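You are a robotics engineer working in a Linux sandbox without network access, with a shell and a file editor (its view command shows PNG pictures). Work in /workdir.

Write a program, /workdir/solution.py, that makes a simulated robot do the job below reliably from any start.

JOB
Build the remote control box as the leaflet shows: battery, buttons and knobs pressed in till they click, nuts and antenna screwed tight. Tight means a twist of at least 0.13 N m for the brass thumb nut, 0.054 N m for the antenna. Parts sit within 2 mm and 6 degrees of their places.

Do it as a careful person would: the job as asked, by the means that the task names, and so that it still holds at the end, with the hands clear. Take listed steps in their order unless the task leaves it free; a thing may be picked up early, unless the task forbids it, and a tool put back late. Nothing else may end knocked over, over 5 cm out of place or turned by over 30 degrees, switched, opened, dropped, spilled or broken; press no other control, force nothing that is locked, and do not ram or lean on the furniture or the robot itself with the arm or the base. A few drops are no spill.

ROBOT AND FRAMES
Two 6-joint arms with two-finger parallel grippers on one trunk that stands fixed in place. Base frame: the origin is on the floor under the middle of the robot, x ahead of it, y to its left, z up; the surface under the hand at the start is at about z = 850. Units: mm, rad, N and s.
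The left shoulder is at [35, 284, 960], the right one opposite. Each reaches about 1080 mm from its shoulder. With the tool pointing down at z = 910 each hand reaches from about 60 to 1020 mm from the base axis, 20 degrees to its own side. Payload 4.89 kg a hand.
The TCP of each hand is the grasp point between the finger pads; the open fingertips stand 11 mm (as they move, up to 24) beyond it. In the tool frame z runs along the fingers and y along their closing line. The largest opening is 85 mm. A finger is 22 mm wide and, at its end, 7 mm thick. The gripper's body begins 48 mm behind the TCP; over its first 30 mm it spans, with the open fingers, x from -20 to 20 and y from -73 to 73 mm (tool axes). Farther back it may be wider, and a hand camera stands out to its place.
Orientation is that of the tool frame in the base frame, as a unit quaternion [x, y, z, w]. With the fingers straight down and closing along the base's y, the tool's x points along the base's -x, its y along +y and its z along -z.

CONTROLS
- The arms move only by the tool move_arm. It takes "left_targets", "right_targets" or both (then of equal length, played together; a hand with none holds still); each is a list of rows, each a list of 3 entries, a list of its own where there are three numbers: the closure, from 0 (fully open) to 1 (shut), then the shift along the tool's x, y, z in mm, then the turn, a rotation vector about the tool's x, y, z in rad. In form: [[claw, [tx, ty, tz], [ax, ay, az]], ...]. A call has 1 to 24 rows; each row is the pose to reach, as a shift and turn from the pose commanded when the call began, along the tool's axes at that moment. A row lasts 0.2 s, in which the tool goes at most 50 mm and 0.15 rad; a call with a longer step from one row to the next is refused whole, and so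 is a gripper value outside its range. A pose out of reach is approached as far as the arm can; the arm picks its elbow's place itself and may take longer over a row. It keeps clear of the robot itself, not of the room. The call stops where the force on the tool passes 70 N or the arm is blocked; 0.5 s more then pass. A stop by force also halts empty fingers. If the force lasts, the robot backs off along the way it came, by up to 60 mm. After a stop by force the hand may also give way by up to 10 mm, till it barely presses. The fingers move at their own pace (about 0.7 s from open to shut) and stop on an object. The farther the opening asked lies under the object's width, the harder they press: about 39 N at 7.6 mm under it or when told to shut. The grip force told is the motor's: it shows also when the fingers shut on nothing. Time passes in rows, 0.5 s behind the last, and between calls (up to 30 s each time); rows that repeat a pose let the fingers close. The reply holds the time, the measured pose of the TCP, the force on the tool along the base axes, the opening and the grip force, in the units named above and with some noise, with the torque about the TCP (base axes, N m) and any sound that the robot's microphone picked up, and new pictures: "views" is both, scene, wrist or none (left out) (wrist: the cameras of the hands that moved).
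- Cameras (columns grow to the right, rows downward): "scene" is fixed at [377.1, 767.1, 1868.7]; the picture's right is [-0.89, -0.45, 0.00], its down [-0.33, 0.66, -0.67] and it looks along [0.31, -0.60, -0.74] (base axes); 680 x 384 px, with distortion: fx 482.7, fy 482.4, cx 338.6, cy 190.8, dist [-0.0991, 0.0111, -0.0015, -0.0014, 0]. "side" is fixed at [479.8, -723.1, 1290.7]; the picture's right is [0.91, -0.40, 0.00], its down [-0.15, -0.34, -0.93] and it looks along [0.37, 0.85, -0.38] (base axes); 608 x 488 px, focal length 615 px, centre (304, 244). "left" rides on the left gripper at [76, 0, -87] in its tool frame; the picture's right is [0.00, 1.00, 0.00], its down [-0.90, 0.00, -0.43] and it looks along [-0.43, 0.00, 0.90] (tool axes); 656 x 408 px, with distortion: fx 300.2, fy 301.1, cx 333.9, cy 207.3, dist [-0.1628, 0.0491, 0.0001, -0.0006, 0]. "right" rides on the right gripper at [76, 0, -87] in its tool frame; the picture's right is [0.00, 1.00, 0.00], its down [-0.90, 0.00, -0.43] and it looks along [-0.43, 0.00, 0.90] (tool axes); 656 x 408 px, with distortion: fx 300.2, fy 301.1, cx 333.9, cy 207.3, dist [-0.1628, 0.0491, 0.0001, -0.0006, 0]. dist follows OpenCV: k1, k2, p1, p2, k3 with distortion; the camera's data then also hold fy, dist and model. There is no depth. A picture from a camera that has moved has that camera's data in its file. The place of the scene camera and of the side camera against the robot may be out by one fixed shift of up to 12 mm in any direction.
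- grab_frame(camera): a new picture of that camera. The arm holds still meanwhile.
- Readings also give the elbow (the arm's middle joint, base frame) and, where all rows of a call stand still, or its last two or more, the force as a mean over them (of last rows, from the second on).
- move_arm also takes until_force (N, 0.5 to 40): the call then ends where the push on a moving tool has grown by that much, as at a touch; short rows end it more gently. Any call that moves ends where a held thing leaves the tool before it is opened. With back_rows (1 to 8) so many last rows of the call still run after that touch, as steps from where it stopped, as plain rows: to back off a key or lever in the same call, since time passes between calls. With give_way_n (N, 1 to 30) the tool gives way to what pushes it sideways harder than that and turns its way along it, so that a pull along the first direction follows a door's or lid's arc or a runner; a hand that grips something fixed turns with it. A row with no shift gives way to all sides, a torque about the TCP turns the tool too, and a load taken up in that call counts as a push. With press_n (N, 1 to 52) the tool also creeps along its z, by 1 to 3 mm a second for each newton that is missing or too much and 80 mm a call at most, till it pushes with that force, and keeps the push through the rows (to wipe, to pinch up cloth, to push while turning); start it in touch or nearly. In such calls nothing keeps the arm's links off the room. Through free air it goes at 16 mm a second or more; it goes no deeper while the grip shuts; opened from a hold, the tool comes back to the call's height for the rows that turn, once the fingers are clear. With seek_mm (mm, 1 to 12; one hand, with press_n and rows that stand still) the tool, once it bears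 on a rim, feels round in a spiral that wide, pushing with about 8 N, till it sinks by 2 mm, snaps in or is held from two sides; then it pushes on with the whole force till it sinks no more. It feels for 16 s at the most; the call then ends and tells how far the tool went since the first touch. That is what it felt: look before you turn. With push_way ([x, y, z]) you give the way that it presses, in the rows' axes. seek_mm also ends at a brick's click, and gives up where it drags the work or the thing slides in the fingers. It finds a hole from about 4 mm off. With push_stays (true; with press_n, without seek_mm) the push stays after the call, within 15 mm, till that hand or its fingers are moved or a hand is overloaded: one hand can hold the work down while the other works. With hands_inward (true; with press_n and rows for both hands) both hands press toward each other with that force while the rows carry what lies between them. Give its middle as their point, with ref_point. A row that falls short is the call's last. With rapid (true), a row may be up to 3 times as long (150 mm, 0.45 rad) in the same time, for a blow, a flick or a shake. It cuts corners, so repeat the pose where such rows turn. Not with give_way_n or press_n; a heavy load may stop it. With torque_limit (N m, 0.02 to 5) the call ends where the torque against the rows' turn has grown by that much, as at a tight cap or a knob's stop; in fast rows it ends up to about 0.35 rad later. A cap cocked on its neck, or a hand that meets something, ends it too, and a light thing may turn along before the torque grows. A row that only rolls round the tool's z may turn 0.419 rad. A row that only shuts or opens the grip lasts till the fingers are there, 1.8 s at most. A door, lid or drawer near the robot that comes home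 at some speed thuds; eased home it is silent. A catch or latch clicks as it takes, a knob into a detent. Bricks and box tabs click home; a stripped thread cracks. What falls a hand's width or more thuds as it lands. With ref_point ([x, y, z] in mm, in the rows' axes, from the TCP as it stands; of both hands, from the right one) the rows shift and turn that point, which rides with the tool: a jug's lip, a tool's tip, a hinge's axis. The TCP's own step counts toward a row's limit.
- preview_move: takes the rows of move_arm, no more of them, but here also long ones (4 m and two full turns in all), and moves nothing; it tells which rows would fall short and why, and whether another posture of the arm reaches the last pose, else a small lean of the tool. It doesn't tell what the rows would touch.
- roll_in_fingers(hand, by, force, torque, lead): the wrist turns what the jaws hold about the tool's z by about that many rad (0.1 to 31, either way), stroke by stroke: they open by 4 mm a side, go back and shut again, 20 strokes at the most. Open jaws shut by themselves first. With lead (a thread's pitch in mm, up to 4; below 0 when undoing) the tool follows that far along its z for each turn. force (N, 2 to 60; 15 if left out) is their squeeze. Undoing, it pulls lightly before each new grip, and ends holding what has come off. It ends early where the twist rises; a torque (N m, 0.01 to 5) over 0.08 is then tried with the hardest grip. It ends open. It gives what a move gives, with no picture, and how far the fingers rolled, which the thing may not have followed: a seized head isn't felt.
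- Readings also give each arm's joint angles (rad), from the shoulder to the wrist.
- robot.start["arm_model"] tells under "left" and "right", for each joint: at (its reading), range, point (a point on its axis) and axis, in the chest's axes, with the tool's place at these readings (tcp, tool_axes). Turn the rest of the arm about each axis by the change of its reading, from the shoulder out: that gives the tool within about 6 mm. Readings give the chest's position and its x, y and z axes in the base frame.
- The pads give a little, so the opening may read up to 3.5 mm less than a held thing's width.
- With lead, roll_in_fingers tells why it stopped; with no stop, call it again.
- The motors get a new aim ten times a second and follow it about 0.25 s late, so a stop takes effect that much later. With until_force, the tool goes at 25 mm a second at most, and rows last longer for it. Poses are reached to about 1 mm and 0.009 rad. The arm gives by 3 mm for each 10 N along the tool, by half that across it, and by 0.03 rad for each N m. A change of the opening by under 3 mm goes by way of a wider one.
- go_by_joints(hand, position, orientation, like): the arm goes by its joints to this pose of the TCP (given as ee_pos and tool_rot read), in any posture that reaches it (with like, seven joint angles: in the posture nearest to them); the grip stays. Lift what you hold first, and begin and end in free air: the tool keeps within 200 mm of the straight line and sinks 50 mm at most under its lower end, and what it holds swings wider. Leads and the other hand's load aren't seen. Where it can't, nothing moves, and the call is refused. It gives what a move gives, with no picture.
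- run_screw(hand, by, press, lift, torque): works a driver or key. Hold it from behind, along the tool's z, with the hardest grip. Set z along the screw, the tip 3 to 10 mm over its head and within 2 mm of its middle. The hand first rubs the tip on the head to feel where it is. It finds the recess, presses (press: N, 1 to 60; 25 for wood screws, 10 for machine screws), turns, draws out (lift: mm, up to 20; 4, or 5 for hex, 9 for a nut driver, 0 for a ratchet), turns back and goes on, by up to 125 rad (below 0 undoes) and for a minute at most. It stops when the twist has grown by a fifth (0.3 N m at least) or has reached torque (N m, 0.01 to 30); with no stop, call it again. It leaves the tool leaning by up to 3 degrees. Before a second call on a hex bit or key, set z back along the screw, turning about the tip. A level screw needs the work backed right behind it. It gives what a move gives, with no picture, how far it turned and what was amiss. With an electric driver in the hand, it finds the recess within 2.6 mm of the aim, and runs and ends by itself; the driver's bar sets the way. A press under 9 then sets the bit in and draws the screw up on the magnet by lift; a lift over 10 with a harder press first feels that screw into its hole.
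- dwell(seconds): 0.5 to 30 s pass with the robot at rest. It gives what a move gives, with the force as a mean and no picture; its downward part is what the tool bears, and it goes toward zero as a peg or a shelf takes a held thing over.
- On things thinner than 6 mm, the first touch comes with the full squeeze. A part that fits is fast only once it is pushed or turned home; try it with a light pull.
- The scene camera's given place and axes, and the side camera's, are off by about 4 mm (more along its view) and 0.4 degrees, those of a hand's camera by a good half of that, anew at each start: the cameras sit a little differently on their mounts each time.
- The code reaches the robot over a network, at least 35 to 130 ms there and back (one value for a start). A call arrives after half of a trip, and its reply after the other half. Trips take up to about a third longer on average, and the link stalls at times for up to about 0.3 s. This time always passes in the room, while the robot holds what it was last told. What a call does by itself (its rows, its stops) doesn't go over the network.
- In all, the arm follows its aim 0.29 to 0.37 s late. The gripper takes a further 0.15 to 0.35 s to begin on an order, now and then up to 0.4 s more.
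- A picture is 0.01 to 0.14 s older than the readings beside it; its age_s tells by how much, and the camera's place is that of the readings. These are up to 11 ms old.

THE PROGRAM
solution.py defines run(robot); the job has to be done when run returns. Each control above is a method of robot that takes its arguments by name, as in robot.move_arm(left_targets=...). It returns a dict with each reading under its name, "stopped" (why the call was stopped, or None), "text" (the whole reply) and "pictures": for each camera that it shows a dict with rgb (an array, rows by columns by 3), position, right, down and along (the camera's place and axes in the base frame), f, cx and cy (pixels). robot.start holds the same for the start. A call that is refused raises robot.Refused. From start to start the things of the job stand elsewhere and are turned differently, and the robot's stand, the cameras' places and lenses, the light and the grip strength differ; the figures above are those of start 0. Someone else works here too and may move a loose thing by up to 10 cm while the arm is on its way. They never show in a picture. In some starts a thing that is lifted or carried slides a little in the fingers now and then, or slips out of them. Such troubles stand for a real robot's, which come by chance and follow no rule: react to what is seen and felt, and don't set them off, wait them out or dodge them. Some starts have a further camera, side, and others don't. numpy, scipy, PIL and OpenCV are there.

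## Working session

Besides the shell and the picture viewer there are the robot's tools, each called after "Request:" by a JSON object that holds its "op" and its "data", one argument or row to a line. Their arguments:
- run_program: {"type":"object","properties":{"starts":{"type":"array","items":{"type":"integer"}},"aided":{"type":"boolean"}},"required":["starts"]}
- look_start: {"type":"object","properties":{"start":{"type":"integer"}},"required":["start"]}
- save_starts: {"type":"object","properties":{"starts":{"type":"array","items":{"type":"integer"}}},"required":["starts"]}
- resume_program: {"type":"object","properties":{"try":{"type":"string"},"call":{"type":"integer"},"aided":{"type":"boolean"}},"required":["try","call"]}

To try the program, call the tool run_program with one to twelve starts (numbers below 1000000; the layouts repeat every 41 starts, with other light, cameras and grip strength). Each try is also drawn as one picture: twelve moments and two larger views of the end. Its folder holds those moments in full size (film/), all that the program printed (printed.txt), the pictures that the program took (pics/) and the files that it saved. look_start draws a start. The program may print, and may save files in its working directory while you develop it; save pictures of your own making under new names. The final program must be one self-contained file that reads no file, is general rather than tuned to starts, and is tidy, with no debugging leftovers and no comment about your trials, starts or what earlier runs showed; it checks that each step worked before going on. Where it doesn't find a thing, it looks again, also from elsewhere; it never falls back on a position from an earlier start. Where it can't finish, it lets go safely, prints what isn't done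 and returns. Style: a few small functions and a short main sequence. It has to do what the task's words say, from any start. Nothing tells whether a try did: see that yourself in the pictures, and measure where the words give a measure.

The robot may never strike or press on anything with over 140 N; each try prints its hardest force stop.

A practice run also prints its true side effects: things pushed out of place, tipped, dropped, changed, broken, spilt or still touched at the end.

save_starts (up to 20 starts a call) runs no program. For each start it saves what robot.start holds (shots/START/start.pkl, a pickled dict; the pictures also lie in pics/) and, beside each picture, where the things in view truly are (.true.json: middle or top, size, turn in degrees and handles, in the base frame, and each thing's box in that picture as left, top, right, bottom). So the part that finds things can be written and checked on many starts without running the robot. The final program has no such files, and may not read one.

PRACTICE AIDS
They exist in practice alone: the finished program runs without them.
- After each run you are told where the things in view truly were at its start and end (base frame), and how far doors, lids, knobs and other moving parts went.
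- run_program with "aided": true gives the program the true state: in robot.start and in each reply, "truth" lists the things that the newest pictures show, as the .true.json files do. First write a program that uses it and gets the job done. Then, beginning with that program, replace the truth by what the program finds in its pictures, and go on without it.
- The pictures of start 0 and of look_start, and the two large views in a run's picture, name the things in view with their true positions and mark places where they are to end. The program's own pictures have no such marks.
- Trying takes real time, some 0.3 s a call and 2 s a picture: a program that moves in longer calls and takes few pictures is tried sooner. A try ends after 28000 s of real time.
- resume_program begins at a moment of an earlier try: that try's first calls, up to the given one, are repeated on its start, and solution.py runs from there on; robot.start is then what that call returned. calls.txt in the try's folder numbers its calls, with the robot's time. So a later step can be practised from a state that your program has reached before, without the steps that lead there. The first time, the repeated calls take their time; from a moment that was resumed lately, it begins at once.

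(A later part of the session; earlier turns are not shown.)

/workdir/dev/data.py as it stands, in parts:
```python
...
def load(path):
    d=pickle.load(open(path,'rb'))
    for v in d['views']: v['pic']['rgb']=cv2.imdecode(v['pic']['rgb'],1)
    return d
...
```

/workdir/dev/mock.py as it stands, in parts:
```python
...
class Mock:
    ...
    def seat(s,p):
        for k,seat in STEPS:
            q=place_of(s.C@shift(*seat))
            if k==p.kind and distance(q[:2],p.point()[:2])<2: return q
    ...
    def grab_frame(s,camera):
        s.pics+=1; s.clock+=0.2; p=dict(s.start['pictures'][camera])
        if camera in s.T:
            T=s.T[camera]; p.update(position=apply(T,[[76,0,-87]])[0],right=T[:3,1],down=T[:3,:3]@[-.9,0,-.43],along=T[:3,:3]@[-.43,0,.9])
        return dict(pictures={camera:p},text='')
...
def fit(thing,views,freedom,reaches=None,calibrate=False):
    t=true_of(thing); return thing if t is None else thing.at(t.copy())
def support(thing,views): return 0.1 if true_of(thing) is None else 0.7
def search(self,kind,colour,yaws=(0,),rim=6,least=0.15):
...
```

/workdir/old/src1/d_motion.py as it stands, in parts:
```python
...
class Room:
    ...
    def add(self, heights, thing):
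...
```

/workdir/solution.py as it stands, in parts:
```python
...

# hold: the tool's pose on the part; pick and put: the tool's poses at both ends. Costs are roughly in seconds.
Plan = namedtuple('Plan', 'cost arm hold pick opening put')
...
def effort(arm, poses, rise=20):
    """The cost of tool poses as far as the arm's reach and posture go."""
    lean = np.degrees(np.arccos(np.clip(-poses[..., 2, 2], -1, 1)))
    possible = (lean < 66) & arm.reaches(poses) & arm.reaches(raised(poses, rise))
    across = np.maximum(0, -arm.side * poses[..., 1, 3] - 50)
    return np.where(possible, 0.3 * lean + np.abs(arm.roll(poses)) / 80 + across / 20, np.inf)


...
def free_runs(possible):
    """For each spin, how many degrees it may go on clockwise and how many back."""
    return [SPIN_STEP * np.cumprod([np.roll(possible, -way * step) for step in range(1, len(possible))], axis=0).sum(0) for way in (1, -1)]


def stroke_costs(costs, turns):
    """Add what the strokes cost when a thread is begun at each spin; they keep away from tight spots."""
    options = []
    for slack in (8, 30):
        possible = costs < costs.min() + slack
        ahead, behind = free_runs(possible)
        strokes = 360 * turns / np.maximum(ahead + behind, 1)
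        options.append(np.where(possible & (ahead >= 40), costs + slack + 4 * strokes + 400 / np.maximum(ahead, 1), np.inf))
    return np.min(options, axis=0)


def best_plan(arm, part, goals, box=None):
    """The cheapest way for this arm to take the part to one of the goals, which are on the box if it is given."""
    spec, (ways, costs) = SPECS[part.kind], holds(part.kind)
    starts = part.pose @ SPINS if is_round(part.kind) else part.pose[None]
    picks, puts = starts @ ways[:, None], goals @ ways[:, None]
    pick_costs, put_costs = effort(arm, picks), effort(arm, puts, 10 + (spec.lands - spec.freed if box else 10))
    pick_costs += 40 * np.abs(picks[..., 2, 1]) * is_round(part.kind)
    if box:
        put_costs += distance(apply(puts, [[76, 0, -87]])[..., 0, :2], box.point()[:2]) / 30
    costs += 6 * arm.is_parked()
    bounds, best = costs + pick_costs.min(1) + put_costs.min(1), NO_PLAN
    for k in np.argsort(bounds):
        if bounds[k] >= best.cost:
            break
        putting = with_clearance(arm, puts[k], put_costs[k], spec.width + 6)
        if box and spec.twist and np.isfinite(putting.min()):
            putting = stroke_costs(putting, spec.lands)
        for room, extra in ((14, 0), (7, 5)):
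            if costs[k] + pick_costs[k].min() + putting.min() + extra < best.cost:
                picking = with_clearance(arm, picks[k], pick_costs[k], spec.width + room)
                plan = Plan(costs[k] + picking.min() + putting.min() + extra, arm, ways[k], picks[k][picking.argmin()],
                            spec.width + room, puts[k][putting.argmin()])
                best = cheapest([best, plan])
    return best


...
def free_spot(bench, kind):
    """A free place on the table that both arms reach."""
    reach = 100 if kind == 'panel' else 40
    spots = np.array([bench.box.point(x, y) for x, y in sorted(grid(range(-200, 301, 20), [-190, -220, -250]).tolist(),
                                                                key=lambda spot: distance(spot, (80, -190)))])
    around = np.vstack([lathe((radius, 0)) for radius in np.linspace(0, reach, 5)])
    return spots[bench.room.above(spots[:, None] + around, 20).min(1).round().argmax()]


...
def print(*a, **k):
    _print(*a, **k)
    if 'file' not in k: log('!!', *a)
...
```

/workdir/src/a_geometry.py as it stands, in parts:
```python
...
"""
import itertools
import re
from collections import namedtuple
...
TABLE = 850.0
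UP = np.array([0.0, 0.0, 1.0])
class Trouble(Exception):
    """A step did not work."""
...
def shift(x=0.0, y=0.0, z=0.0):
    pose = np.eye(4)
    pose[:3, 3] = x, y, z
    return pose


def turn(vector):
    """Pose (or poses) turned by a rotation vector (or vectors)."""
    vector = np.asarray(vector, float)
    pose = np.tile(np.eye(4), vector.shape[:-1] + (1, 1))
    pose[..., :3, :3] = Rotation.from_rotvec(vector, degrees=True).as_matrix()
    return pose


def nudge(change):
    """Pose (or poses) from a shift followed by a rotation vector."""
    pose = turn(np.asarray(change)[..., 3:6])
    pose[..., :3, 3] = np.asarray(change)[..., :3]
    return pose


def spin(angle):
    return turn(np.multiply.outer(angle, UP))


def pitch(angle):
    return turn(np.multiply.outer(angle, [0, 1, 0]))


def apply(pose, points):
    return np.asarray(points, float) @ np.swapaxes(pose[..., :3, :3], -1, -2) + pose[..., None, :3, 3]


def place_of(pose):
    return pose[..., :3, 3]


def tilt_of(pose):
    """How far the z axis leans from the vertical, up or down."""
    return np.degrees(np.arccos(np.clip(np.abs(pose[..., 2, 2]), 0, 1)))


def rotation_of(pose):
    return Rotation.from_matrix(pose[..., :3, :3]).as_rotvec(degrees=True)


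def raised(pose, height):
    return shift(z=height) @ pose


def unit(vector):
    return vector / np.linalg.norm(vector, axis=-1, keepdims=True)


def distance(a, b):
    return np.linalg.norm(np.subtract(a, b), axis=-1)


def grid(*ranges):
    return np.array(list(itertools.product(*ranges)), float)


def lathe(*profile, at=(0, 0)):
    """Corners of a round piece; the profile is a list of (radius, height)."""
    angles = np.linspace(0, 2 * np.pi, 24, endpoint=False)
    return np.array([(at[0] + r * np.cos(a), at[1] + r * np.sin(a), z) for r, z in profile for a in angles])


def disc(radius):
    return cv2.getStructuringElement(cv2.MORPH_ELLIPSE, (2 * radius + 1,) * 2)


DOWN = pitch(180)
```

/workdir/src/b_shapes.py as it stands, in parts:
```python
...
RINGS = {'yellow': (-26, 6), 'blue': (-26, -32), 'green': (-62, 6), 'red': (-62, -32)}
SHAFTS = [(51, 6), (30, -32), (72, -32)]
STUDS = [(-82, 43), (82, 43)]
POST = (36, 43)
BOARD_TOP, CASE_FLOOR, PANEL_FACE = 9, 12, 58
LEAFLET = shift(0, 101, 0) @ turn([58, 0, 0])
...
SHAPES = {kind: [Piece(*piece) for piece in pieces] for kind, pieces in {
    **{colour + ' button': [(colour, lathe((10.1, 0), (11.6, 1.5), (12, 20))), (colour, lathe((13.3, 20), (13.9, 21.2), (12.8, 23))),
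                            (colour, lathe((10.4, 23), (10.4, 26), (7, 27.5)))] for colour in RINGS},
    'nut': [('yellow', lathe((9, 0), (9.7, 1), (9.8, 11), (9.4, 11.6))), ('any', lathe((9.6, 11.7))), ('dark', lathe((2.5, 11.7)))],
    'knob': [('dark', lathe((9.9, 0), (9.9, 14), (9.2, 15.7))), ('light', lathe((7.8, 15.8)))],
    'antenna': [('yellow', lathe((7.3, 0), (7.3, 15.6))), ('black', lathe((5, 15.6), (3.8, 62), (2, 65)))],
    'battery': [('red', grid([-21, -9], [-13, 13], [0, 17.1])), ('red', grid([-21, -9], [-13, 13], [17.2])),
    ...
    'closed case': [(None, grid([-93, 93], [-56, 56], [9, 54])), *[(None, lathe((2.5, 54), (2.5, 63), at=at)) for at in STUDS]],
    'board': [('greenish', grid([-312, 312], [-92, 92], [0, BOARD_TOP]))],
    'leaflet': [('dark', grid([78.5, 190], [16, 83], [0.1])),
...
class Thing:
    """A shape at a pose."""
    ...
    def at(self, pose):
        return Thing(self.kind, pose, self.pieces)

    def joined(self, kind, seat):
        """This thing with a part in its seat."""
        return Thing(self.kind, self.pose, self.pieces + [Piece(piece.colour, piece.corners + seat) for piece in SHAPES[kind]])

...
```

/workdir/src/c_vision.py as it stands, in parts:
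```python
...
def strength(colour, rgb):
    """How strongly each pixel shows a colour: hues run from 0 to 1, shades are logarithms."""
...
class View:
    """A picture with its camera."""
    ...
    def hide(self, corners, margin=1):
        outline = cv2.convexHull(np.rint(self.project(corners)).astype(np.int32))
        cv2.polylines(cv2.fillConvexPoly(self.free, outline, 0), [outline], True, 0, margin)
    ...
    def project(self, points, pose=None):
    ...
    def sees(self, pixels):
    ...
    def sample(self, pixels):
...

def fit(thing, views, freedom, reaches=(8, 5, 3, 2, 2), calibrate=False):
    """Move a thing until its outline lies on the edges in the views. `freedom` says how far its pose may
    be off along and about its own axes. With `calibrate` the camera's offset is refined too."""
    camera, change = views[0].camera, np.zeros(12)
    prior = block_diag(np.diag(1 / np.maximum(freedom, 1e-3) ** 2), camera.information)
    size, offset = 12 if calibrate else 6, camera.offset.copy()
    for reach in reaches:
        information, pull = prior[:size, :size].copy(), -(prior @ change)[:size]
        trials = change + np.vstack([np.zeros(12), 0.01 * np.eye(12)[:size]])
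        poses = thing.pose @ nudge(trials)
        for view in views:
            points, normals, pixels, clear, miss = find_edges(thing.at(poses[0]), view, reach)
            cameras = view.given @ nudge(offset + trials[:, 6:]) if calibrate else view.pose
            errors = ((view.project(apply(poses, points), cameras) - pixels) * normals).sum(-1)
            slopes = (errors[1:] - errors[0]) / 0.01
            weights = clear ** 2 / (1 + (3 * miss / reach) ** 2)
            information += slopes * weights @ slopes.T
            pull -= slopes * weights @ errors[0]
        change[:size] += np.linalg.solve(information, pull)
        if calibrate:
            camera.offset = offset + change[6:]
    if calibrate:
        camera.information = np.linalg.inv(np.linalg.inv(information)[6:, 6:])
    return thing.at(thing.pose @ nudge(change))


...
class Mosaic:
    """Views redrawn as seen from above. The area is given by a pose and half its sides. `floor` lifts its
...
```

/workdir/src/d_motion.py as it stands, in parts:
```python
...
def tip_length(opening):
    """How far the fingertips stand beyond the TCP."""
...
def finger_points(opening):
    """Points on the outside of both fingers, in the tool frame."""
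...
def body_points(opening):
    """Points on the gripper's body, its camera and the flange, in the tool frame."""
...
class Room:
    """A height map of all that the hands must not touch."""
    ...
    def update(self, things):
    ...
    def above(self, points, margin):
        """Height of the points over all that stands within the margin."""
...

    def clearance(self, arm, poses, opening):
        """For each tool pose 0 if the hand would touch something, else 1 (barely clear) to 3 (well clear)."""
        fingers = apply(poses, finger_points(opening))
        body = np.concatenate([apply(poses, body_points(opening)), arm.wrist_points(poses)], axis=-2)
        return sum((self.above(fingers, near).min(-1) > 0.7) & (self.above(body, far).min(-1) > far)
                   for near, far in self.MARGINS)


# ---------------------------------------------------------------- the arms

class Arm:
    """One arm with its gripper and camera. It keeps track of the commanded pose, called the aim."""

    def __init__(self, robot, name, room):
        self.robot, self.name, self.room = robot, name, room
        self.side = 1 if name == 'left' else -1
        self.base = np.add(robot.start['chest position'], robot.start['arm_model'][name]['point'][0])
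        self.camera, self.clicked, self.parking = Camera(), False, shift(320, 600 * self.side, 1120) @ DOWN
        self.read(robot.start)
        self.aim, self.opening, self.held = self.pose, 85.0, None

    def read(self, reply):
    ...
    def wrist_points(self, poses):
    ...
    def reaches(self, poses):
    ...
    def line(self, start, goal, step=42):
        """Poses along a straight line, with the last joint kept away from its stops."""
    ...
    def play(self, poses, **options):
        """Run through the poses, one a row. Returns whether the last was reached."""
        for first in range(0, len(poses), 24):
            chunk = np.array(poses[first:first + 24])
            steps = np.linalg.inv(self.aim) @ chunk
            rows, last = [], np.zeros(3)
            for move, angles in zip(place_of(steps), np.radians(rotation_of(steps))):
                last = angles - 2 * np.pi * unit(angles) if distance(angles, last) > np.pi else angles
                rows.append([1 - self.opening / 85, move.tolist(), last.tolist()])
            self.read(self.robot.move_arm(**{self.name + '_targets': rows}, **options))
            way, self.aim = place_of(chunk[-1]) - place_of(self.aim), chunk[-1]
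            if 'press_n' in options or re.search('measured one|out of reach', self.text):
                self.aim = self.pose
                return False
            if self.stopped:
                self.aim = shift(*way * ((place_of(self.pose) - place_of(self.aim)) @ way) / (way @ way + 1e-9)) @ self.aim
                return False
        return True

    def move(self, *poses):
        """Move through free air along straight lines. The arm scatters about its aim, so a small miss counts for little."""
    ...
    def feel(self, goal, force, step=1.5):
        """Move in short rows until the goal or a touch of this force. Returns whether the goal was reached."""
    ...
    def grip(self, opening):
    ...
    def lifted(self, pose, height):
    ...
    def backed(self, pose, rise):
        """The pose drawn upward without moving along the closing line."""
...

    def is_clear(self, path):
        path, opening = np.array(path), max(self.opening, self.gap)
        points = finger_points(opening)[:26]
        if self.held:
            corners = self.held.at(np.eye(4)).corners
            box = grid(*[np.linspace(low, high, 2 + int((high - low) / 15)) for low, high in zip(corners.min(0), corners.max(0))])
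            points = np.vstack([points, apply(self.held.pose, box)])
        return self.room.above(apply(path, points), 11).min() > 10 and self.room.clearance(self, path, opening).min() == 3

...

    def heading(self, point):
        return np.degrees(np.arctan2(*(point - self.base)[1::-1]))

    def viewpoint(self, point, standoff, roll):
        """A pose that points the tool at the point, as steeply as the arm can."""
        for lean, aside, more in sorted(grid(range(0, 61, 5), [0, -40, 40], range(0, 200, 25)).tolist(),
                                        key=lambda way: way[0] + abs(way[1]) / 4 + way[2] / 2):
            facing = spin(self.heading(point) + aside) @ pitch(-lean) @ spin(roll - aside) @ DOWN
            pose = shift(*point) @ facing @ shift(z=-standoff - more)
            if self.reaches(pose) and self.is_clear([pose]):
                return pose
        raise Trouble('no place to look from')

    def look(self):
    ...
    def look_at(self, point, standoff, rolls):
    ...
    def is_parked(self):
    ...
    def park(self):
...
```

View /workdir/v/a.png

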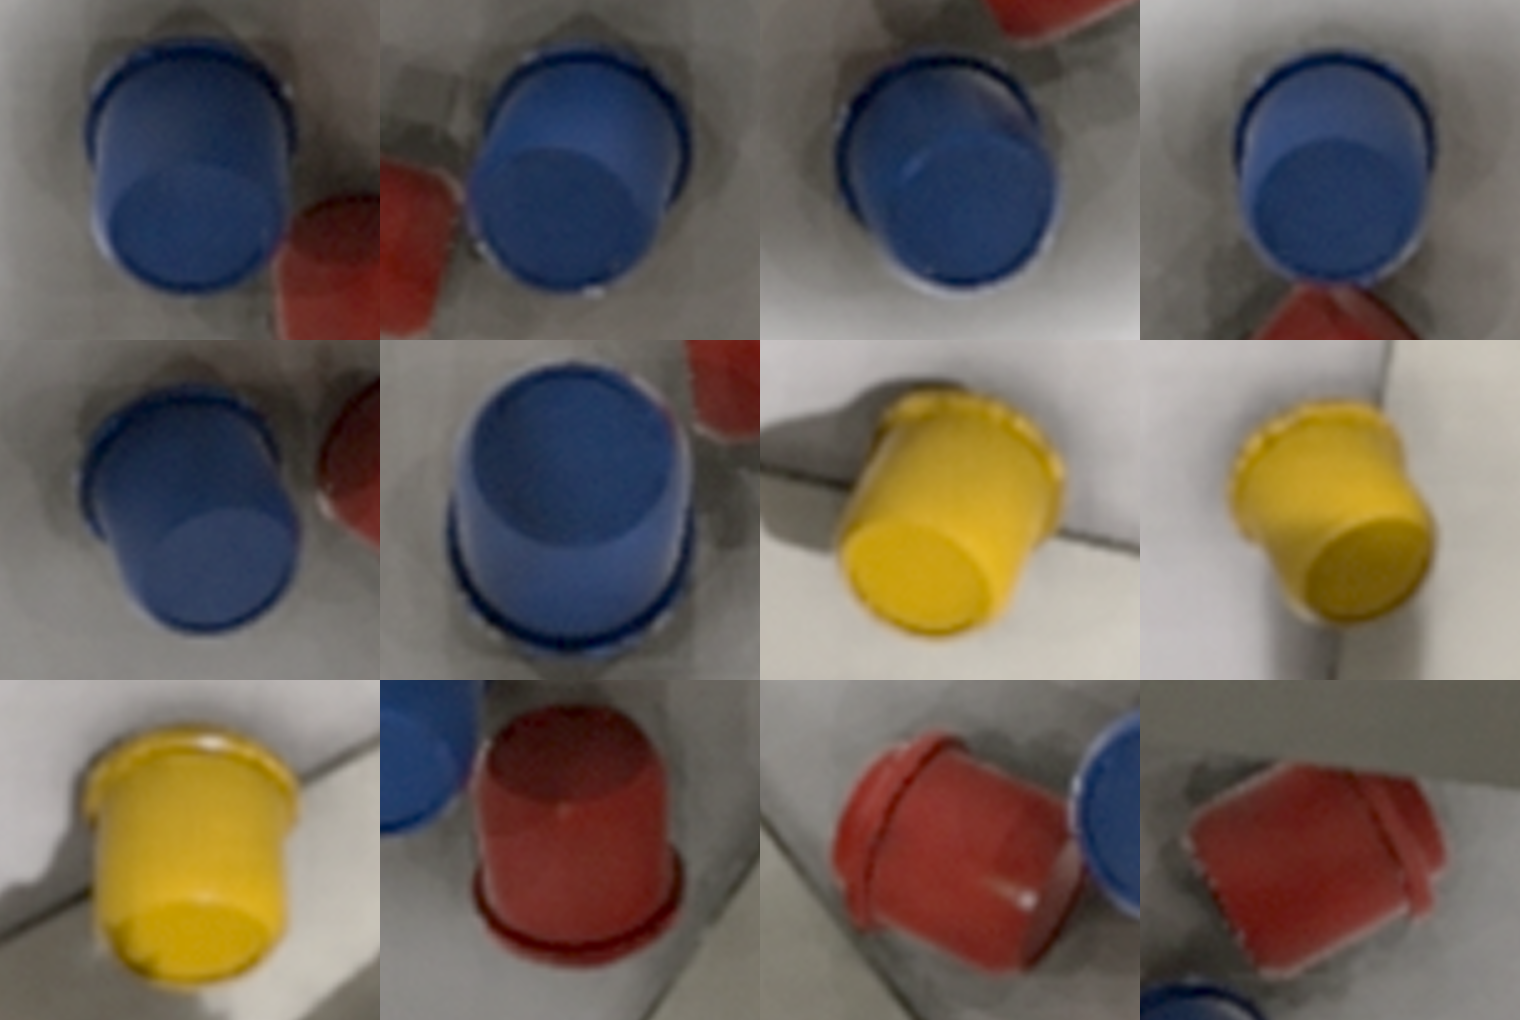

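```bash
cd /workdir; grep -h -i -E "torque.*(grown|changed|limit|asked)|twist" runs/0{07,08,09,10,11,12}*/{log,printed}.txt 2>/dev/null | cut -c1-420 | awk '!s[substr($0,1,25)]++' | head -14; grep -n "torque_limit" runs/0{07,08,09,10,11,12}*/solution.py | cut -c1-260 | head; python3 - <<'EOF'
import json,glob,pickle
for s in (27,0,14):
    t=json.load(open(glob.glob(f'/workdir/shots/{s}/pics/*scene.true.json')[0])); t=t if isinstance(t,list) else t.get('things',t)
    d=pickle.load(open(f'/workdir/runs/018_start{s}/dev.pkl','rb'))
    print(s,[u['centre'] for u in t if u['name']=='green project board'],[(v['call'],[u['centre'][:2]+[u['yaw']] for u in v['truth'] if u['name']=='green project board']) for v in d['views'][::14]])
EOF
```

```text
tw2 t 162.7 p [621.3 -11.4 932.3] rv [-0.1  0.  11.3] f [ 0.3 -0.2  1. ] tq [ 0.01  0.   -0.01] gap 19.3 28.7 stopped in row 3 (right hand): the torque grew by the amount asked; the commanded pose is now the measured one
tw4 t 250.0 p [620.9 -11.7 935. ] rv [  0.2  -0.2 -17.5] f [-1.7  0.9 -0.1] tq [ 0.01  0.   -0.02] gap 19.2 28.9 stopped in row 8 (right hand): the torque grew by the amount asked; the commanded pose is now the measured one
tw4 t 254.1 p [621.3 -11.8 935. ] rv [  0.1  -0.3 -19. ] f [ 0.   0.4 -1.2] tq [ 0.   -0.05 -0.02] gap 18.4 28.5 stopped in row 2 (right hand): the torque grew by the amount asked; the commanded pose is now the measured one
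tw4 t 258.2 p [621.2 -11.7 934.9] rv [  0.1  -0.2 -19.9] f [0.3 1.3 0.1] tq [-0.04 -0.01 -0.23] gap 18.4 29.2 stopped in row 2 (right hand): the torque grew by the amount asked; the commanded pose is now the measured one
tw4 t 262.4 p [621.3 -11.7 934.9] rv [  0.   -0.2 -21.2] f [-0.1 -0.7 -0.1] tq [-0.02  0.   -0.26] gap 18.4 28.7 stopped in row 2 (right hand): the torque grew by the amount asked; the commanded pose is now the measured one
tw4 t 266.5 p [621.3 -11.8 934.9] rv [  0.   -0.3 -22.8] f [-0.1 -0.6  0.5] tq [-0.02  0.02 -0.24] gap 18.4 28.9 stopped in row 2 (right hand): the torque grew by the amount asked; the commanded pose is now the measured one
tw4 t 270.6 p [621.3 -11.8 934.9] rv [  0.   -0.2 -24.5] f [ 0.3  0.6 -0.5] tq [-0.02 -0.01 -0.19] gap 18.3 28.6 stopped in row 2 (right hand): the torque grew by the amount asked; the commanded pose is now the measured one
tw4 t 274.6 p [621.3 -11.8 934.8] rv [  0.   -0.2 -25.4] f [ 0.2  0.7 -0.1] tq [ 0.   -0.05 -0.17] gap 18.3 29.0 stopped in row 2 (right hand): the torque grew by the amount asked; the commanded pose is now the measured one
tw4 t 278.7 p [621.3 -11.7 934.8] rv [  0.   -0.3 -26.5] f [-0.7  0.1 -0.1] tq [ 0.01 -0.01 -0.09] gap 18.3 28.4 stopped in row 2 (right hand): the torque grew by the amount asked; the commanded pose is now the measured one
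tw4 t 282.8 p [621.3 -11.8 934.8] rv [  0.   -0.3 -26.5] f [0.4 0.5 0.7] tq [-0.04 -0.04 -0.12] gap 18.3 28.6 stopped in row 2 (right hand): the torque grew by the amount asked; the commanded pose is now the measured one
tw4 t 286.8 p [621.3 -11.8 934.8] rv [  0.   -0.3 -26.6] f [-0.4 -0.6  0.7] tq [-0.01 -0.02 -0.08] gap 18.3 28.7 stopped in row 2 (right hand): the torque grew by the amount asked; the commanded pose is now the measured one
tw4 t 290.8 p [621.3 -11.8 934.8] rv [  0.   -0.3 -26.9] f [-1.   0.8  0.6] tq [-0.01  0.   -0.12] gap 18.3 28.0 stopped in row 2 (right hand): the torque grew by the amount asked; the commanded pose is now the measured one
tw4 t 294.8 p [621.3 -11.8 934.7] rv [  0.   -0.3 -27.1] f [-1.  -0.5  0.1] tq [-0.01 -0.02 -0.07] gap 18.3 28.7 stopped in row 2 (right hand): the torque grew by the amount asked; the commanded pose is now the measured one
tw4 t 298.9 p [621.3 -11.8 934.7] rv [ -0.1  -0.2 -27.5] f [ 0.  -0.6  0.7] tq [ 0.    0.03 -0.08] gap 18.2 28.5 stopped in row 2 (right hand): the torque grew by the amount asked; the commanded pose is now the measured one
runs/010_start33/solution.py:95:            twist(R,T,50,0.4,torque_limit=0.08) ; twist(R,T,50,0.4,torque_limit=0.08); R.say(f'tw{k}')
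runs/011_start33/solution.py:94:            twist(R,T,100,0.2,0,torque_limit=lim); R.say(f'tw{k}')
27 [] [(3, [[882.0, -76.0, -135.0]]), (37, [[882.0, -76.0, -135.0]]), (145, []), (395, []), (447, [[882.0, -77.0, -135.0]]), (518, [[882.0, -77.0, -135.0]]), (587, [[882.0, -77.0, -135.0]]), (676, [[882.0, -77.0, -135.0]])]
0 [[828.0, 120.0, 861.0]] [(3, [[828.0, 120.0, -90.0]]), (37, [[828.0, 120.0, -90.0]]), (99, [[828.0, 120.0, -90.0]]), (168, [[827.0, 120.0, -90.0]]), (301, [[826.0, 123.0, -90.0]]), (355, [[826.0, 123.0, -90.0]]), (437, [[826.0, 123.0, -90.0]]), (496, [[826.0, 123.0, -90.0]]), (576, [[826.0, 123.0, -90.0]])]
14 [] [(3, [[847.0, 30.0, -135.0]]), (38, [[847.0, 30.0, -135.0]]), (101, [[847.0, 30.0, -135.0]]), (264, [[848.0, 30.0, -135.0]]), (300, [[847.0, 29.0, -135.0]]), (340, [[775.0, -14.0, -134.0]]), (390, [[775.0, -14.0, -134.0]]), (449, [[775.0, -14.0, -134.0]])]
```

```bash
cd /workdir; sed -n 60,112p runs/011_start33/solution.py | cut -c1-220; cat runs/011_start33/log.txt | cut -c1-170 | grep -v "^ *#" | head -70; echo; grep -n "torque grew" runs/012_start33/log.txt | head -3 | cut -c1-200; sed -n '/^def run/,$p' runs/012_start33/solution.py | cut -c1-200 | tail -32
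```

```text
        p=np.array(p,float); s.claw=1-opening/85
        s.go([s.cp[0],s.cp[1],max(s.cp[2],990)]); s.go([p[0],p[1],990],R); s.fine(p+15*UP); s.go(p); s.grip(0); s.say('gripped'); s.go([p[0],p[1],990])
    def pickn(s,name,near,h,R,opening):
        s.claw=1-opening/85; s.go([s.cp[0],s.cp[1],max(s.cp[2],990)])
        t=None
        for i in range(3):
            s.go([near[0],near[1],960],R); s.look()
            t=min([t for t in s.truth if name in t['name']],key=lambda t:np.hypot(*(np.array(t['centre'][:2])-near)))
            if np.hypot(*(np.array(t['centre'][:2])-near))<3: break
            near=np.array(t['centre'][:2])
        p=np.array([*t['centre'][:2],t['foot_top_z'][0]+h]); s.fine(p+15*UP); s.go(p); s.grip(0); s.say('gripped'); s.go([p[0],p[1],990])
    def profile(s,dz,n,fmax):
        for i in range(n):
            s.go(s.cp-dz*UP); s.say(' ')
            if s.f[2]>fmax: break
def tr(a,*names,near=None):
    a.look()
    for t in a.truth:
        if any(n in t['name'] for n in names) and (near is None or np.linalg.norm(np.array(t['centre'][:2])-near[:2])<25): log('   truth',t['name'],t['centre'],t['yaw'],t['tilt'],t['foot_top_z'])
def twist(R,T,deg,step,pitch=1.0,**kw):
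    M=rz(-deg); R.go(T+M@(R.cp-T)-UP*pitch*deg/360,M@R.cR,turn=step,**kw)
def tq(R,n=3):
    v=[]
    for i in range(n): R.take(R.robot.dwell(seconds=0.5)); v.append(R.t[2])
    return np.array(v)
def yaw(R): return np.degrees(np.arctan2(-R.cR[1,0],-R.cR[0,0]))
def back(R,T,z,w):
    R.grip(w+8); y=yaw(R); n=150-y
    R.go(T+z*UP,tool(y+n/2),turn=0.14 if abs(R.cp[2]-z)>0.01 and n<20 else 0.4) if False else R.go(T+z*UP)
    twist(R,T,-n/2,0.4,0); twist(R,T,-n/2,0.4,0); R.grip(0)
def screw(R,T,z,w,name,lim,step):
    for k in range(8):
        if k or name=='nut': back(R,T,z,w)
        while yaw(R)>-60:
            twist(R,T,100,0.2,0,torque_limit=lim); R.say(f'tw{k}')
            if R.r['stopped']:
                t=tq(R); log('  tq',t)
                if t.mean()>0.04: break
        else:
            tr(R,name,near=T); continue
        break
    tr(R,name,near=T)
    if yaw(R)<-30: back(R,T,z,w)
    for i in range(22):
        twist(R,T,step,0.1,0); log(i,tq(R,2),round(yaw(R)),R.f,extra(R.r))
        if i%4==1: tr(R,name,near=T)
    R.grip(w+8); R.go(T+1000*UP); tr(R,name,near=T)
def run(robot):
    L, R = Arm(robot,'left'), Arm(robot,'right')
    C=np.array([577.5,70.5,0.]); M=rz(-90)
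    T=C+M@[82,43,0]
    screw(R,T,934.5,20,'nut',0.1,4)
    R.go(T+1000*UP,tool(0))
tw0 t 183.9 p [622.7 -10.2 934.4] rv [ 0.4 -0.7 50.1] f [7.6 2.2 0. ] tq [ 0.01 -0.25  0.  ] gap 18.0 28.7 
tw0 t 186.4 p [622.4 -12.9 934.5] rv [  0.   -0.6 -49.9] f [ 6.  -6.   0.6] tq [-0.05 -0.07 -0.01] gap 18.0 29.1 
tw0 t 189.0 p [619.4 -12.3 934. ] rv [  -0.2    0.3 -149.7] f [ 0.2 -5.3  0.7] tq [-0.21 -0.01  0.02] gap 18.0 29.0 
   truth brass thumb nut [621.0, -11.0, 916.0] -82.0 0 [910.0, 922.0]
tw1 t 200.0 p [621.8 -10.6 935.2] rv [ 0.4 -0.7 50.2] f [7.7 1.7 0.3] tq [ 0.11 -0.15  0.03] gap 19.1 29.4 
tw1 t 202.5 p [621.7 -12.7 934.8] rv [  0.1  -0.5 -50.1] f [ 5.7 -4.2  0.3] tq [-0.1  -0.11  0.04] gap 19.1 28.7 
tw1 t 205.1 p [620.4 -12.  934. ] rv [  -0.3    0.2 -150. ] f [ 2.6 -1.6  0. ] tq [ 0.    0.   -0.01] gap 19.1 28.7 
   truth brass thumb nut [621.0, -11.0, 916.0] -25.0 0 [910.0, 922.0]
tw2 t 215.8 p [622.  -10.3 934.7] rv [ 0.1 -0.6 50.2] f [7.8 1.7 0. ] tq [ 0.02 -0.18  0.04] gap 19.1 28.7 
tw2 t 218.3 p [621.8 -12.8 934. ] rv [  0.4  -0.1 -50.1] f [ 6.  -5.6 -0.4] tq [-0.11 -0.11  0.04] gap 19.1 29.4 
tw2 t 220.9 p [620.  -11.9 933.5] rv [  -0.2   -0.  -150. ] f [ 1.7 -4.3 -0.6] tq [-0.04  0.01  0.01] gap 19.1 28.7 
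   truth brass thumb nut [621.0, -11.0, 915.0] 38.0 0 [909.0, 921.0]
tw3 t 232.0 p [622.2 -10.4 934.9] rv [ 0.4 -0.6 49.9] f [ 6.9  3.3 -1. ] tq [ 0.   -0.25  0.  ] gap 18.2 29.3 
tw3 t 234.6 p [621.9 -12.6 934.6] rv [  0.1  -0.4 -50.1] f [ 5.7 -3.1  0.6] tq [-0.15  0.03  0.02] gap 18.2 28.6 
tw3 t 237.1 p [619.4 -11.9 934.2] rv [  -0.6    0.2 -150.2] f [-1.6 -5.7  1.1] tq [0.   0.01 0.05] gap 18.2 28.9 
   truth brass thumb nut [621.0, -11.0, 914.0] 97.0 0 [908.0, 920.0]
tw4 t 247.9 p [621.3 -10.7 935.4] rv [ 0.4 -0.7 50.1] f [8.4 4.  1.3] tq [ 0.1  -0.07 -0.01] gap 19.2 29.2 
tw4 t 250.0 p [620.9 -11.7 935. ] rv [  0.2  -0.2 -17.5] f [-1.7  0.9 -0.1] tq [ 0.01  0.   -0.02] gap 19.2 28.9 stopped in row 8 (right hand): the torque grew by the amo
  tq [0.   0.04 0.04]
tw4 t 254.1 p [621.3 -11.8 935. ] rv [  0.1  -0.3 -19. ] f [ 0.   0.4 -1.2] tq [ 0.   -0.05 -0.02] gap 18.4 28.5 stopped in row 2 (right hand): the torque grew by the amo
  tq [-0.01  0.04  0.01]
tw4 t 258.2 p [621.2 -11.7 934.9] rv [  0.1  -0.2 -19.9] f [0.3 1.3 0.1] tq [-0.04 -0.01 -0.23] gap 18.4 29.2 stopped in row 2 (right hand): the torque grew by the amount
  tq [-0.04  0.   -0.08]
tw4 t 262.4 p [621.3 -11.7 934.9] rv [  0.   -0.2 -21.2] f [-0.1 -0.7 -0.1] tq [-0.02  0.   -0.26] gap 18.4 28.7 stopped in row 2 (right hand): the torque grew by the amo
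  tq [-0.05 -0.01 -0.01]
tw4 t 266.5 p [621.3 -11.8 934.9] rv [  0.   -0.3 -22.8] f [-0.1 -0.6  0.5] tq [-0.02  0.02 -0.24] gap 18.4 28.9 stopped in row 2 (right hand): the torque grew by the amo
  tq [-0.09 -0.05 -0.04]
tw4 t 270.6 p [621.3 -11.8 934.9] rv [  0.   -0.2 -24.5] f [ 0.3  0.6 -0.5] tq [-0.02 -0.01 -0.19] gap 18.3 28.6 stopped in row 2 (right hand): the torque grew by the amo
  tq [-0.08 -0.04  0.  ]
tw4 t 274.6 p [621.3 -11.8 934.8] rv [  0.   -0.2 -25.4] f [ 0.2  0.7 -0.1] tq [ 0.   -0.05 -0.17] gap 18.3 29.0 stopped in row 2 (right hand): the torque grew by the amo
  tq [-0.06 -0.04 -0.06]
tw4 t 278.7 p [621.3 -11.7 934.8] rv [  0.   -0.3 -26.5] f [-0.7  0.1 -0.1] tq [ 0.01 -0.01 -0.09] gap 18.3 28.4 stopped in row 2 (right hand): the torque grew by the amo
  tq [-0.06  0.    0.  ]
tw4 t 282.8 p [621.3 -11.8 934.8] rv [  0.   -0.3 -26.5] f [0.4 0.5 0.7] tq [-0.04 -0.04 -0.12] gap 18.3 28.6 stopped in row 2 (right hand): the torque grew by the amount
  tq [-0.05 -0.01 -0.02]
tw4 t 286.8 p [621.3 -11.8 934.8] rv [  0.   -0.3 -26.6] f [-0.4 -0.6  0.7] tq [-0.01 -0.02 -0.08] gap 18.3 28.7 stopped in row 2 (right hand): the torque grew by the amo
  tq [-0.01 -0.03  0.02]
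tw4 t 290.8 p [621.3 -11.8 934.8] rv [  0.   -0.3 -26.9] f [-1.   0.8  0.6] tq [-0.01  0.   -0.12] gap 18.3 28.0 stopped in row 2 (right hand): the torque grew by the amo
  tq [-0.04  0.    0.02]
tw4 t 294.8 p [621.3 -11.8 934.7] rv [  0.   -0.3 -27.1] f [-1.  -0.5  0.1] tq [-0.01 -0.02 -0.07] gap 18.3 28.7 stopped in row 2 (right hand): the torque grew by the amo
  tq [-0.01  0.01  0.05]
tw4 t 298.9 p [621.3 -11.8 934.7] rv [ -0.1  -0.2 -27.5] f [ 0.  -0.6  0.7] tq [ 0.    0.03 -0.08] gap 18.2 28.5 stopped in row 2 (right hand): the torque grew by the amo
  tq [-0.01  0.01 -0.01]
tw4 t 302.9 p [621.3 -11.7 934.7] rv [ -0.1  -0.3 -27.7] f [ 0.1 -0.5  0.4] tq [ 0.   -0.01 -0.09] gap 18.2 29.0 stopped in row 2 (right hand): the torque grew by the amo
  tq [0.06 0.01 0.02]
tw4 t 306.9 p [621.3 -11.8 934.6] rv [ -0.1  -0.3 -27.8] f [-0.2  0.1 -0.5] tq [ 0.01  0.01 -0.1 ] gap 18.2 28.4 stopped in row 2 (right hand): the torque grew by the amo
  tq [0.   0.04 0.01]
tw4 t 311.0 p [621.2 -11.8 934.6] rv [ -0.1  -0.3 -28.1] f [-0.6  0.9 -0.4] tq [-0.01 -0.03 -0.05] gap 18.2 28.9 stopped in row 2 (right hand): the torque grew by the amo
  tq [0.   0.04 0.05]
tw4 t 315.0 p [621.2 -11.8 934.6] rv [ -0.1  -0.3 -28.2] f [ 0.  -0.1 -0.1] tq [-0.04  0.01 -0.02] gap 18.2 28.5 stopped in row 2 (right hand): the torque grew by the amo
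  tq [0.04 0.08 0.07]
   truth brass thumb nut [621.0, -12.0, 914.0] -94.0 0 [908.0, 920.0]
0 [0.09 0.08] -32 [-1.7 -0.9  0.3] 
1 [0.11 0.11] -36 [-1.6 -1.2  0.9] 
   truth brass thumb nut [621.0, -12.0, 914.0] -95.0 0 [908.0, 920.0]
2 [0.16 0.11] -40 [-0.7  0.  -0.2] 
3 [0.11 0.11] -44 [-0.2  1.1 -0.5] 
4 [0.11 0.07] -48 [-1.4 -0.4  1.5] 
5 [0.05 0.04] -52 [-0.8 -1.1  1.7] 
   truth brass thumb nut [621.0, -12.0, 914.0] -96.0 0 [908.0, 920.0]
6 [0.02 0.03] -56 [-0.9 -0.5  0.5] 
7 [ 0.02 -0.02] -60 [-0.2  0.6 -0.2] 
8 [-0.06 -0.03] -64 [0.2 0.4 0.6] 
9 [-0.05 -0.01] -68 [-0.4  0.3  0.8] 
   truth brass thumb nut [621.0, -12.0, 914.0] -96.0 0 [908.0, 920.0]
10 [-0.03 -0.06] -72 [ 0.7 -0.1  0.2] 
11 [0.16 0.13] -76 [-0.7 -0.4 -0.3] 
12 [0.14 0.15] -80 [0.3 0.6 0.5] 
13 [0.15 0.09] -84 [ 2.1  2.1 -0.1] 
   truth brass thumb nut [621.0, -12.0, 914.0] -98.0 0 [908.0, 920.0]

def run(robot):
    L, R = Arm(robot,'left'), Arm(robot,'right')
    C=np.array([577.5,70.5,0.]); M=rz(-90); OP=1-28/85
    T=C+M@[82,43,0]
    R.grip(28); R.go(T+933.5*UP)
    def cycle(deg):
        play(R,[(R.cp,R.cR,OP)]+arc(R.cp,R.cR,T,150-yaw(R),23.5,OP))
        play(R,[(R.cp,R.cR,1)]+arc(R.cp,R.cR,T,-deg,23.5,1)); log('cycle',R.r['clock'],ny(R,T),R.t,R.f)
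    for k in range(4): cycle(300)
    cycle(70)
    for i in range(14):
        play(R,arc(R.cp,R.cR,T,-5,5,1)); t=R.t[2]; log(i,round(yaw(R)),t,ny(R,T)[1],R.gap)
    for st in (4,8,20):
        play(R,arc(R.cp,R.cR,T,-50,st,1)); log('slip',st,R.t[2],ny(R,T),extra(R.r))
    R.grip(28); R.go(T+1000*UP); play(R,arc(R.cp,R.cR,R.cp,-yaw(R),23,OP))
    # tilted nut
    th=28; s,c=np.sin(np.radians(th)),np.cos(np.radians(th))
    def pose(foot,y,h):
        Rm=tool(y,th); m=foot+rz(y)@[6,0,h+11*s]; return m-Rm[:,2]*24,Rm
    R.claw=1-34/85
    p,Rm=pose(np.array([809,-228,850.]),0,1.5); R.go(p+110*UP,Rm); R.look(); R.go(p+10*UP); R.go(p); R.grip(0); R.say('grip'); R.look(); R.go(p+140*UP)
    T=C+M@[-82,43,0]; az=45
    p,Rm=pose(T+913*UP,az+45,1.5); R.go(p+70*UP,Rm); R.go(p+5*UP); R.say('over'); c0=ny(R,T); log(c0,T)
    p=p-np.array([*(np.array(c0[0][:2])-T[:2]),0])*0.7; R.go(p-2.5*UP,step=3); R.say('on'); log(ny(R,T))
    for k in range(8):
        rapid=k>=4; st=17 if rapid else 8.4
        a=arc(R.cp,R.cR,T,-90,st,1,-0.25); b=arc(a[-1][0],a[-1][1],T,90,st,OP)
        play(R,[(R.cp,R.cR,1)]+a+[(a[-1][0],a[-1][1],OP)]+b,rapid=rapid); log(k,R.r['clock'],ny(R,T),R.p-R.cp,extra(R.r))
    tr(R,'panel','case')
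```

```bash
cd /workdir; cp -r src old/src_018; python3 - <<'EOF'
import re
def sub(path, old, new, count=1):
    s=open(path).read(); assert old in s, (path, old[:60]); open(path,'w').write(s.replace(old,new,count))

# ---- geometry
sub('src/a_geometry.py','import itertools\n','import copy\nimport itertools\n')
sub('src/a_geometry.py','''def apply(pose, points):''','''def tip(angle):
    return turn(np.multiply.outer(angle, [1, 0, 0]))


def apply(pose, points):''')

# ---- shapes
sub('src/b_shapes.py',"""    'antenna': [('yellow', lathe((7.3, 0), (7.3, 15.6))), ('black', lathe((5, 15.6), (3.8, 62), (2, 65)))],""",
"""    'antenna': [('yellow', lathe((6.6, 0), (7.3, 1), (7.3, 15.6))), ('black', lathe((6.7, 15.6), (5.2, 17.5))),
                ('black', lathe((5.2, 17.5), (3.8, 62), (2, 65)))],""")
sub('src/b_shapes.py',"""    'board': [('greenish', grid([-312, 312], [-92, 92], [0, BOARD_TOP]))],""",
"""    'board': [('greenish', grid([-312, 312], [-92, 92], [0, BOARD_TOP])),
              *[(None, grid([x - 7, x + 7], [-56, 56], [BOARD_TOP, 22.5])) for x in (-300, -210, -120)]],""")

# ---- vision
sub('src/c_vision.py','''def fit(thing, views, freedom, reaches=(8, 5, 3, 2, 2), calibrate=False):
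    """Move a thing until its outline lies on the edges in the views. `freedom` says how far its pose may
    be off along and about its own axes. With `calibrate` the camera's offset is refined too."""
    camera, change = views[0].camera, np.zeros(12)
''','''def fit(thing, views, freedom, reaches=(8, 5, 3, 2, 2), calibrate=False, frame=None):
    """Move a thing until its outline lies on the edges in the views. `freedom` says how far its pose may be off
    along and about the axes of the frame (its own if none is given). With `calibrate` the camera is refined too."""
    frame = thing.pose if frame is None else frame
    camera, change, inner = views[0].camera, np.zeros(12), np.linalg.inv(frame) @ thing.pose
''')
sub('src/c_vision.py','poses = thing.pose @ nudge(trials)','poses = frame @ nudge(trials) @ inner')
sub('src/c_vision.py','return thing.at(thing.pose @ nudge(change))','return thing.at(frame @ nudge(change) @ inner)')

# ---- motion
sub('src/d_motion.py','''    def clearance(self, arm, poses, opening):
        """For each tool pose 0 if the hand would touch something, else 1 (barely clear) to 3 (well clear)."""
        fingers = apply(poses, finger_points(opening))
        body = np.concatenate([apply(poses, body_points(opening)), arm.wrist_points(poses)], axis=-2)
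        return sum((self.above(fingers, near).min(-1) > 0.7) & (self.above(body, far).min(-1) > far)
                   for near, far in self.MARGINS)
''','''    def headroom(self, arm, poses, opening):
        """For each pair of margins and each tool pose, how far the hand could sink before it came too near to something."""
        fingers = apply(poses, finger_points(opening))
        body = np.concatenate([apply(poses, body_points(opening)), arm.wrist_points(poses)], axis=-2)
        return np.array([np.minimum(self.above(fingers, near).min(-1) - 0.7, self.above(body, far).min(-1) - far)
                         for near, far in self.MARGINS])
''')
sub('src/d_motion.py',"        self.aim, self.opening, self.held = self.pose, 85.0, None\n",
"        self.aim, self.opening = self.pose, 85.0\n        self.held = self.width = self.source = None\n")
sub('src/d_motion.py','''    """One arm with its gripper and camera. It keeps track of the commanded pose, called the aim."""''',
'''    """One arm with its gripper and camera. It keeps track of the commanded pose, called the aim, and of the part
    that it holds: its pose in the tool frame, its width between the fingers and where the tool took it."""''')
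sub('src/d_motion.py','''            if 'press_n' in options or re.search('measured one|out of reach', self.text):
                self.aim = self.pose
                return False
''','''            if 'left the tool' in self.text:
                self.aim, self.held = self.pose, None
                raise Trouble(f'a part slipped out of the {self.name} hand')
            if 'press_n' in options or re.search('measured one|out of reach', self.text):
                self.aim = self.pose
                return False
''')
s=open('src/d_motion.py').read()
a=s.index('    def is_clear(self, path):'); b=s.index('    def heading(self, point):')
s=s[:a]+'''    def headroom(self, path):
        """For each pose how far the hand could sink and still be well clear, with what it holds."""
        path, opening = np.array(path), max(self.opening, self.gap)
        points, level = finger_points(opening)[:26], TABLE
        if self.held:
            corners = self.held.at(np.eye(4)).corners
            box = grid(*[np.linspace(low, high, 2 + int((high - low) / 15)) for low, high in zip(corners.min(0), corners.max(0))])
            points, level = np.vstack([points, apply(self.held.pose, box)]), TABLE + CARRYING_HEIGHT
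        points = apply(path, points)
        return np.min([self.room.above(points, 11).min(-1) - 10, points[..., 2].min(-1) - level,
                       self.room.headroom(self, path, opening)[-1]], axis=0)

    def way(self, corners):
        """A path by these corners that rises over what is in the way, and how far it rises at each pose."""
        path = [corners[0]] + [p for a, b in zip(corners, corners[1:]) for p in self.line(a, b, 20)]
        needed, rows = ndimage.maximum_filter1d(np.maximum(-self.headroom(path), 0), 3), np.arange(len(path))
        rises = (needed - 15 * np.abs(rows[:, None] - rows)).max(1)
        return [self.lifted(pose, pose[2, 3] + rise) if rise else pose for pose, rise in zip(path, rises)], rises

    def travel(self, goal):
        """Go to the goal on a short and low way that is well clear of everything, slowly if a part is held."""
        best, least, climbing = None, np.inf, np.inf
        for detours in sorted(grid(*[range(0, 211, 70)] * 2).tolist(), key=sum):
            if sum(detours) > 10 * climbing:
                break
            corners = [self.lifted(shift(*detour * self.room.front) @ pose, 0) for detour, pose in zip(detours, (self.aim, goal)) if detour]
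            path, rises = self.way([self.aim, *corners, goal])
            if len(path) + rises.sum() / 30 < least and rises.max() < 250 and self.headroom(path).min() > -3:
                best, least, climbing = path, len(path) + rises.sum() / 30, rises.sum() / 30
        if best is None:
            raise Trouble('no clear way')
        stops = [self.aim, *best[:-1:1 if self.held else 2], best[-1], goal]
        self.move(*[pose for before, pose in zip(stops, stops[1:]) if np.abs(pose - before).max() > 0.01 or pose is goal])

'''+s[b:]
s=s.replace('if self.reaches(pose) and self.is_clear([pose]):','if self.reaches(pose) and self.headroom([pose])[0] > 0:')
s=s.replace('''# ---------------------------------------------------------------- the arms
''','''# ---------------------------------------------------------------- the arms

CARRYING_HEIGHT = 43

''')
open('src/d_motion.py','w').write(s)
EOF
cat > src/e_bench.py <<'EOF'


# ---------------------------------------------------------------- finding the things

# How a part may lie: how it is tipped, how far its pose may then be off along and about the room's axes,
# and how much better than a standing part it has to explain the pictures.
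LEVEL, PERCHED, LYING, LEANING = [6, 6, 0, 0, 0, 20], [6, 6, 8, 0, 0, 20], [6, 6, 0.5, 2, 2, 20], [6, 6, 6, 20, 20, 20]
ROUND_POSTURES = [[(tip(0), LEVEL, 0), (tip(180), LEVEL, 0.03)], [(tip(0), PERCHED, 0.08)], [(tip(87), LYING, 0.04)],
                  [(tip(35), LEANING, 0.15)]]
BATTERY_POSTURES = [[(tip(0), LEVEL, 0)], [(tip(0), PERCHED, 0.08)], [(tip(90), LYING, 0.04), (pitch(90), LYING, 0.04)],
                    [(tip(angle), LEANING, 0.15) for angle in (25, -25, 90)]]
# What gives a part away from above: a shape, its colour, the width of the rim around it and the least contrast.
SIGNS = [('red button', 'red', 6, 0.12), ('green button', 'green', 6, 0.2), ('blue button', 'blue', 6, 0.2),
         ('yellow button', 'yellow', 6, 0.3), ('nut', 'yellow', 6, 0.08), ('knob', 'light', 2, 0.25), ('knob', 'dark', 6, 0.7)]
SMALL_PARTS = ['battery', 'nut', 'antenna', 'knob', *[colour + ' button' for colour in RINGS]]
BELIEVABLE = 0.33
# Spots to look at, in the box's axes: where the parts are laid out, and all around.
PARTS_SIDE = [(200, -30), (380, -30), (350, 160)]
ALL_AROUND = [[(0, 20), *PARTS_SIDE], [(300, -220), (100, -200)], [(-100, -200), (-200, -10)]]


class Bench:
    """The arms, and what is known of the things before them. The box is the case with the parts it has got."""

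    def __init__(self, robot):
        self.robot, self.room = robot, Room()
        self.left, self.right = Arm(robot, 'left', self.room), Arm(robot, 'right', self.room)
        self.box, self.fixtures, self.loose, self.seats, self.disturbed = None, [], [], [], False

    def furnish(self, pose, leaflets):
        self.box, self.room.front = Thing('case', pose), -pose[:3, 1]
        self.fixtures = [Thing('board', pose), Thing('furniture', pose), *[Thing('leaflet', leaflet) for leaflet in leaflets]]
        self.room.furnish(self.fixtures)
        self.refresh()

    def refresh(self, without=None):
        self.room.update([self.box, *[thing for thing in self.loose if thing is not without]])

    def use(self, arm):
        """Have the other arm out of the way."""
        (self.right if arm is self.left else self.left).park()
        return arm

    def local(self, points):
        return (points - self.box.point()) @ self.box.pose[:3, :3]

    def nearer_arm(self, point):
        return self.use(self.left if self.local(point)[0] < -100 else self.right)

    def is_at_box(self, point):
        return (np.abs(self.local(point)[:2]) < (100, 63)).all()

    def floor(self, points):
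        """The height of what a part would rest on."""
        x, y, _ = np.moveaxis(np.abs(self.local(points)), -1, 0)
        in_box = CASE_FLOOR if self.box.kind == 'case' else PANEL_FACE
        return TABLE + np.select([(x < 95) & (y < 58), (x < 312) & (y < 92)], [in_box, BOARD_TOP], 0)

    def rested(self, kind, turned, place):
        """A part turned this way and resting at this place."""
        part = Thing(kind, shift(*place - Thing(kind, turned).middle) @ turned)
        return part.at(raised(part.pose, self.floor(place) - part.corners[:, 2].min()))


def is_round(kind):
    return kind not in ('battery', 'panel')


def is_standing(part):
    return part.pose[2, 2] > 0.9999


def colour_of(kind):
    return SHAPES[kind][0].colour


def best_of(things, views):
    return max(things, key=lambda thing: support(thing, views))


def find_board(bench):
    """Find the board roughly, in the first pictures or else in new ones with the hands turned."""
    pictures = list(bench.robot.start['pictures'].values())
    for roll in (60, -120, 0):
        mosaic = Mosaic([View(picture) for picture in pictures], shift(720, 0, TABLE + BOARD_TOP), (700, 700), 6)
        boards = mosaic.search('board', 'greenish', range(-177, 0, 3), rim=18)
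        if boards:
            return raised(boards[0], -BOARD_TOP)
        for arm in (bench.left, bench.right):
            arm.move(arm.aim @ spin(roll))
        pictures += [bench.robot.grab_frame(camera=name)['pictures'][name] for name in ('scene', 'left', 'right')]
    raise Trouble('the board is not to be seen')


def spot_box(bench, views):
    """The box where the views show it: by the circuit board in the open case, later by the panel."""
    kind, colour, height = ('case', 'green', 14) if bench.box.kind == 'case' else ('panel', 'navy', PANEL_FACE)
    guesses = Mosaic(views, raised(bench.box.pose, height), (260, 130), 2).search(kind, colour)
    poses = [bench.box.pose] + [raised(pose, -height) for pose in guesses[:3]]
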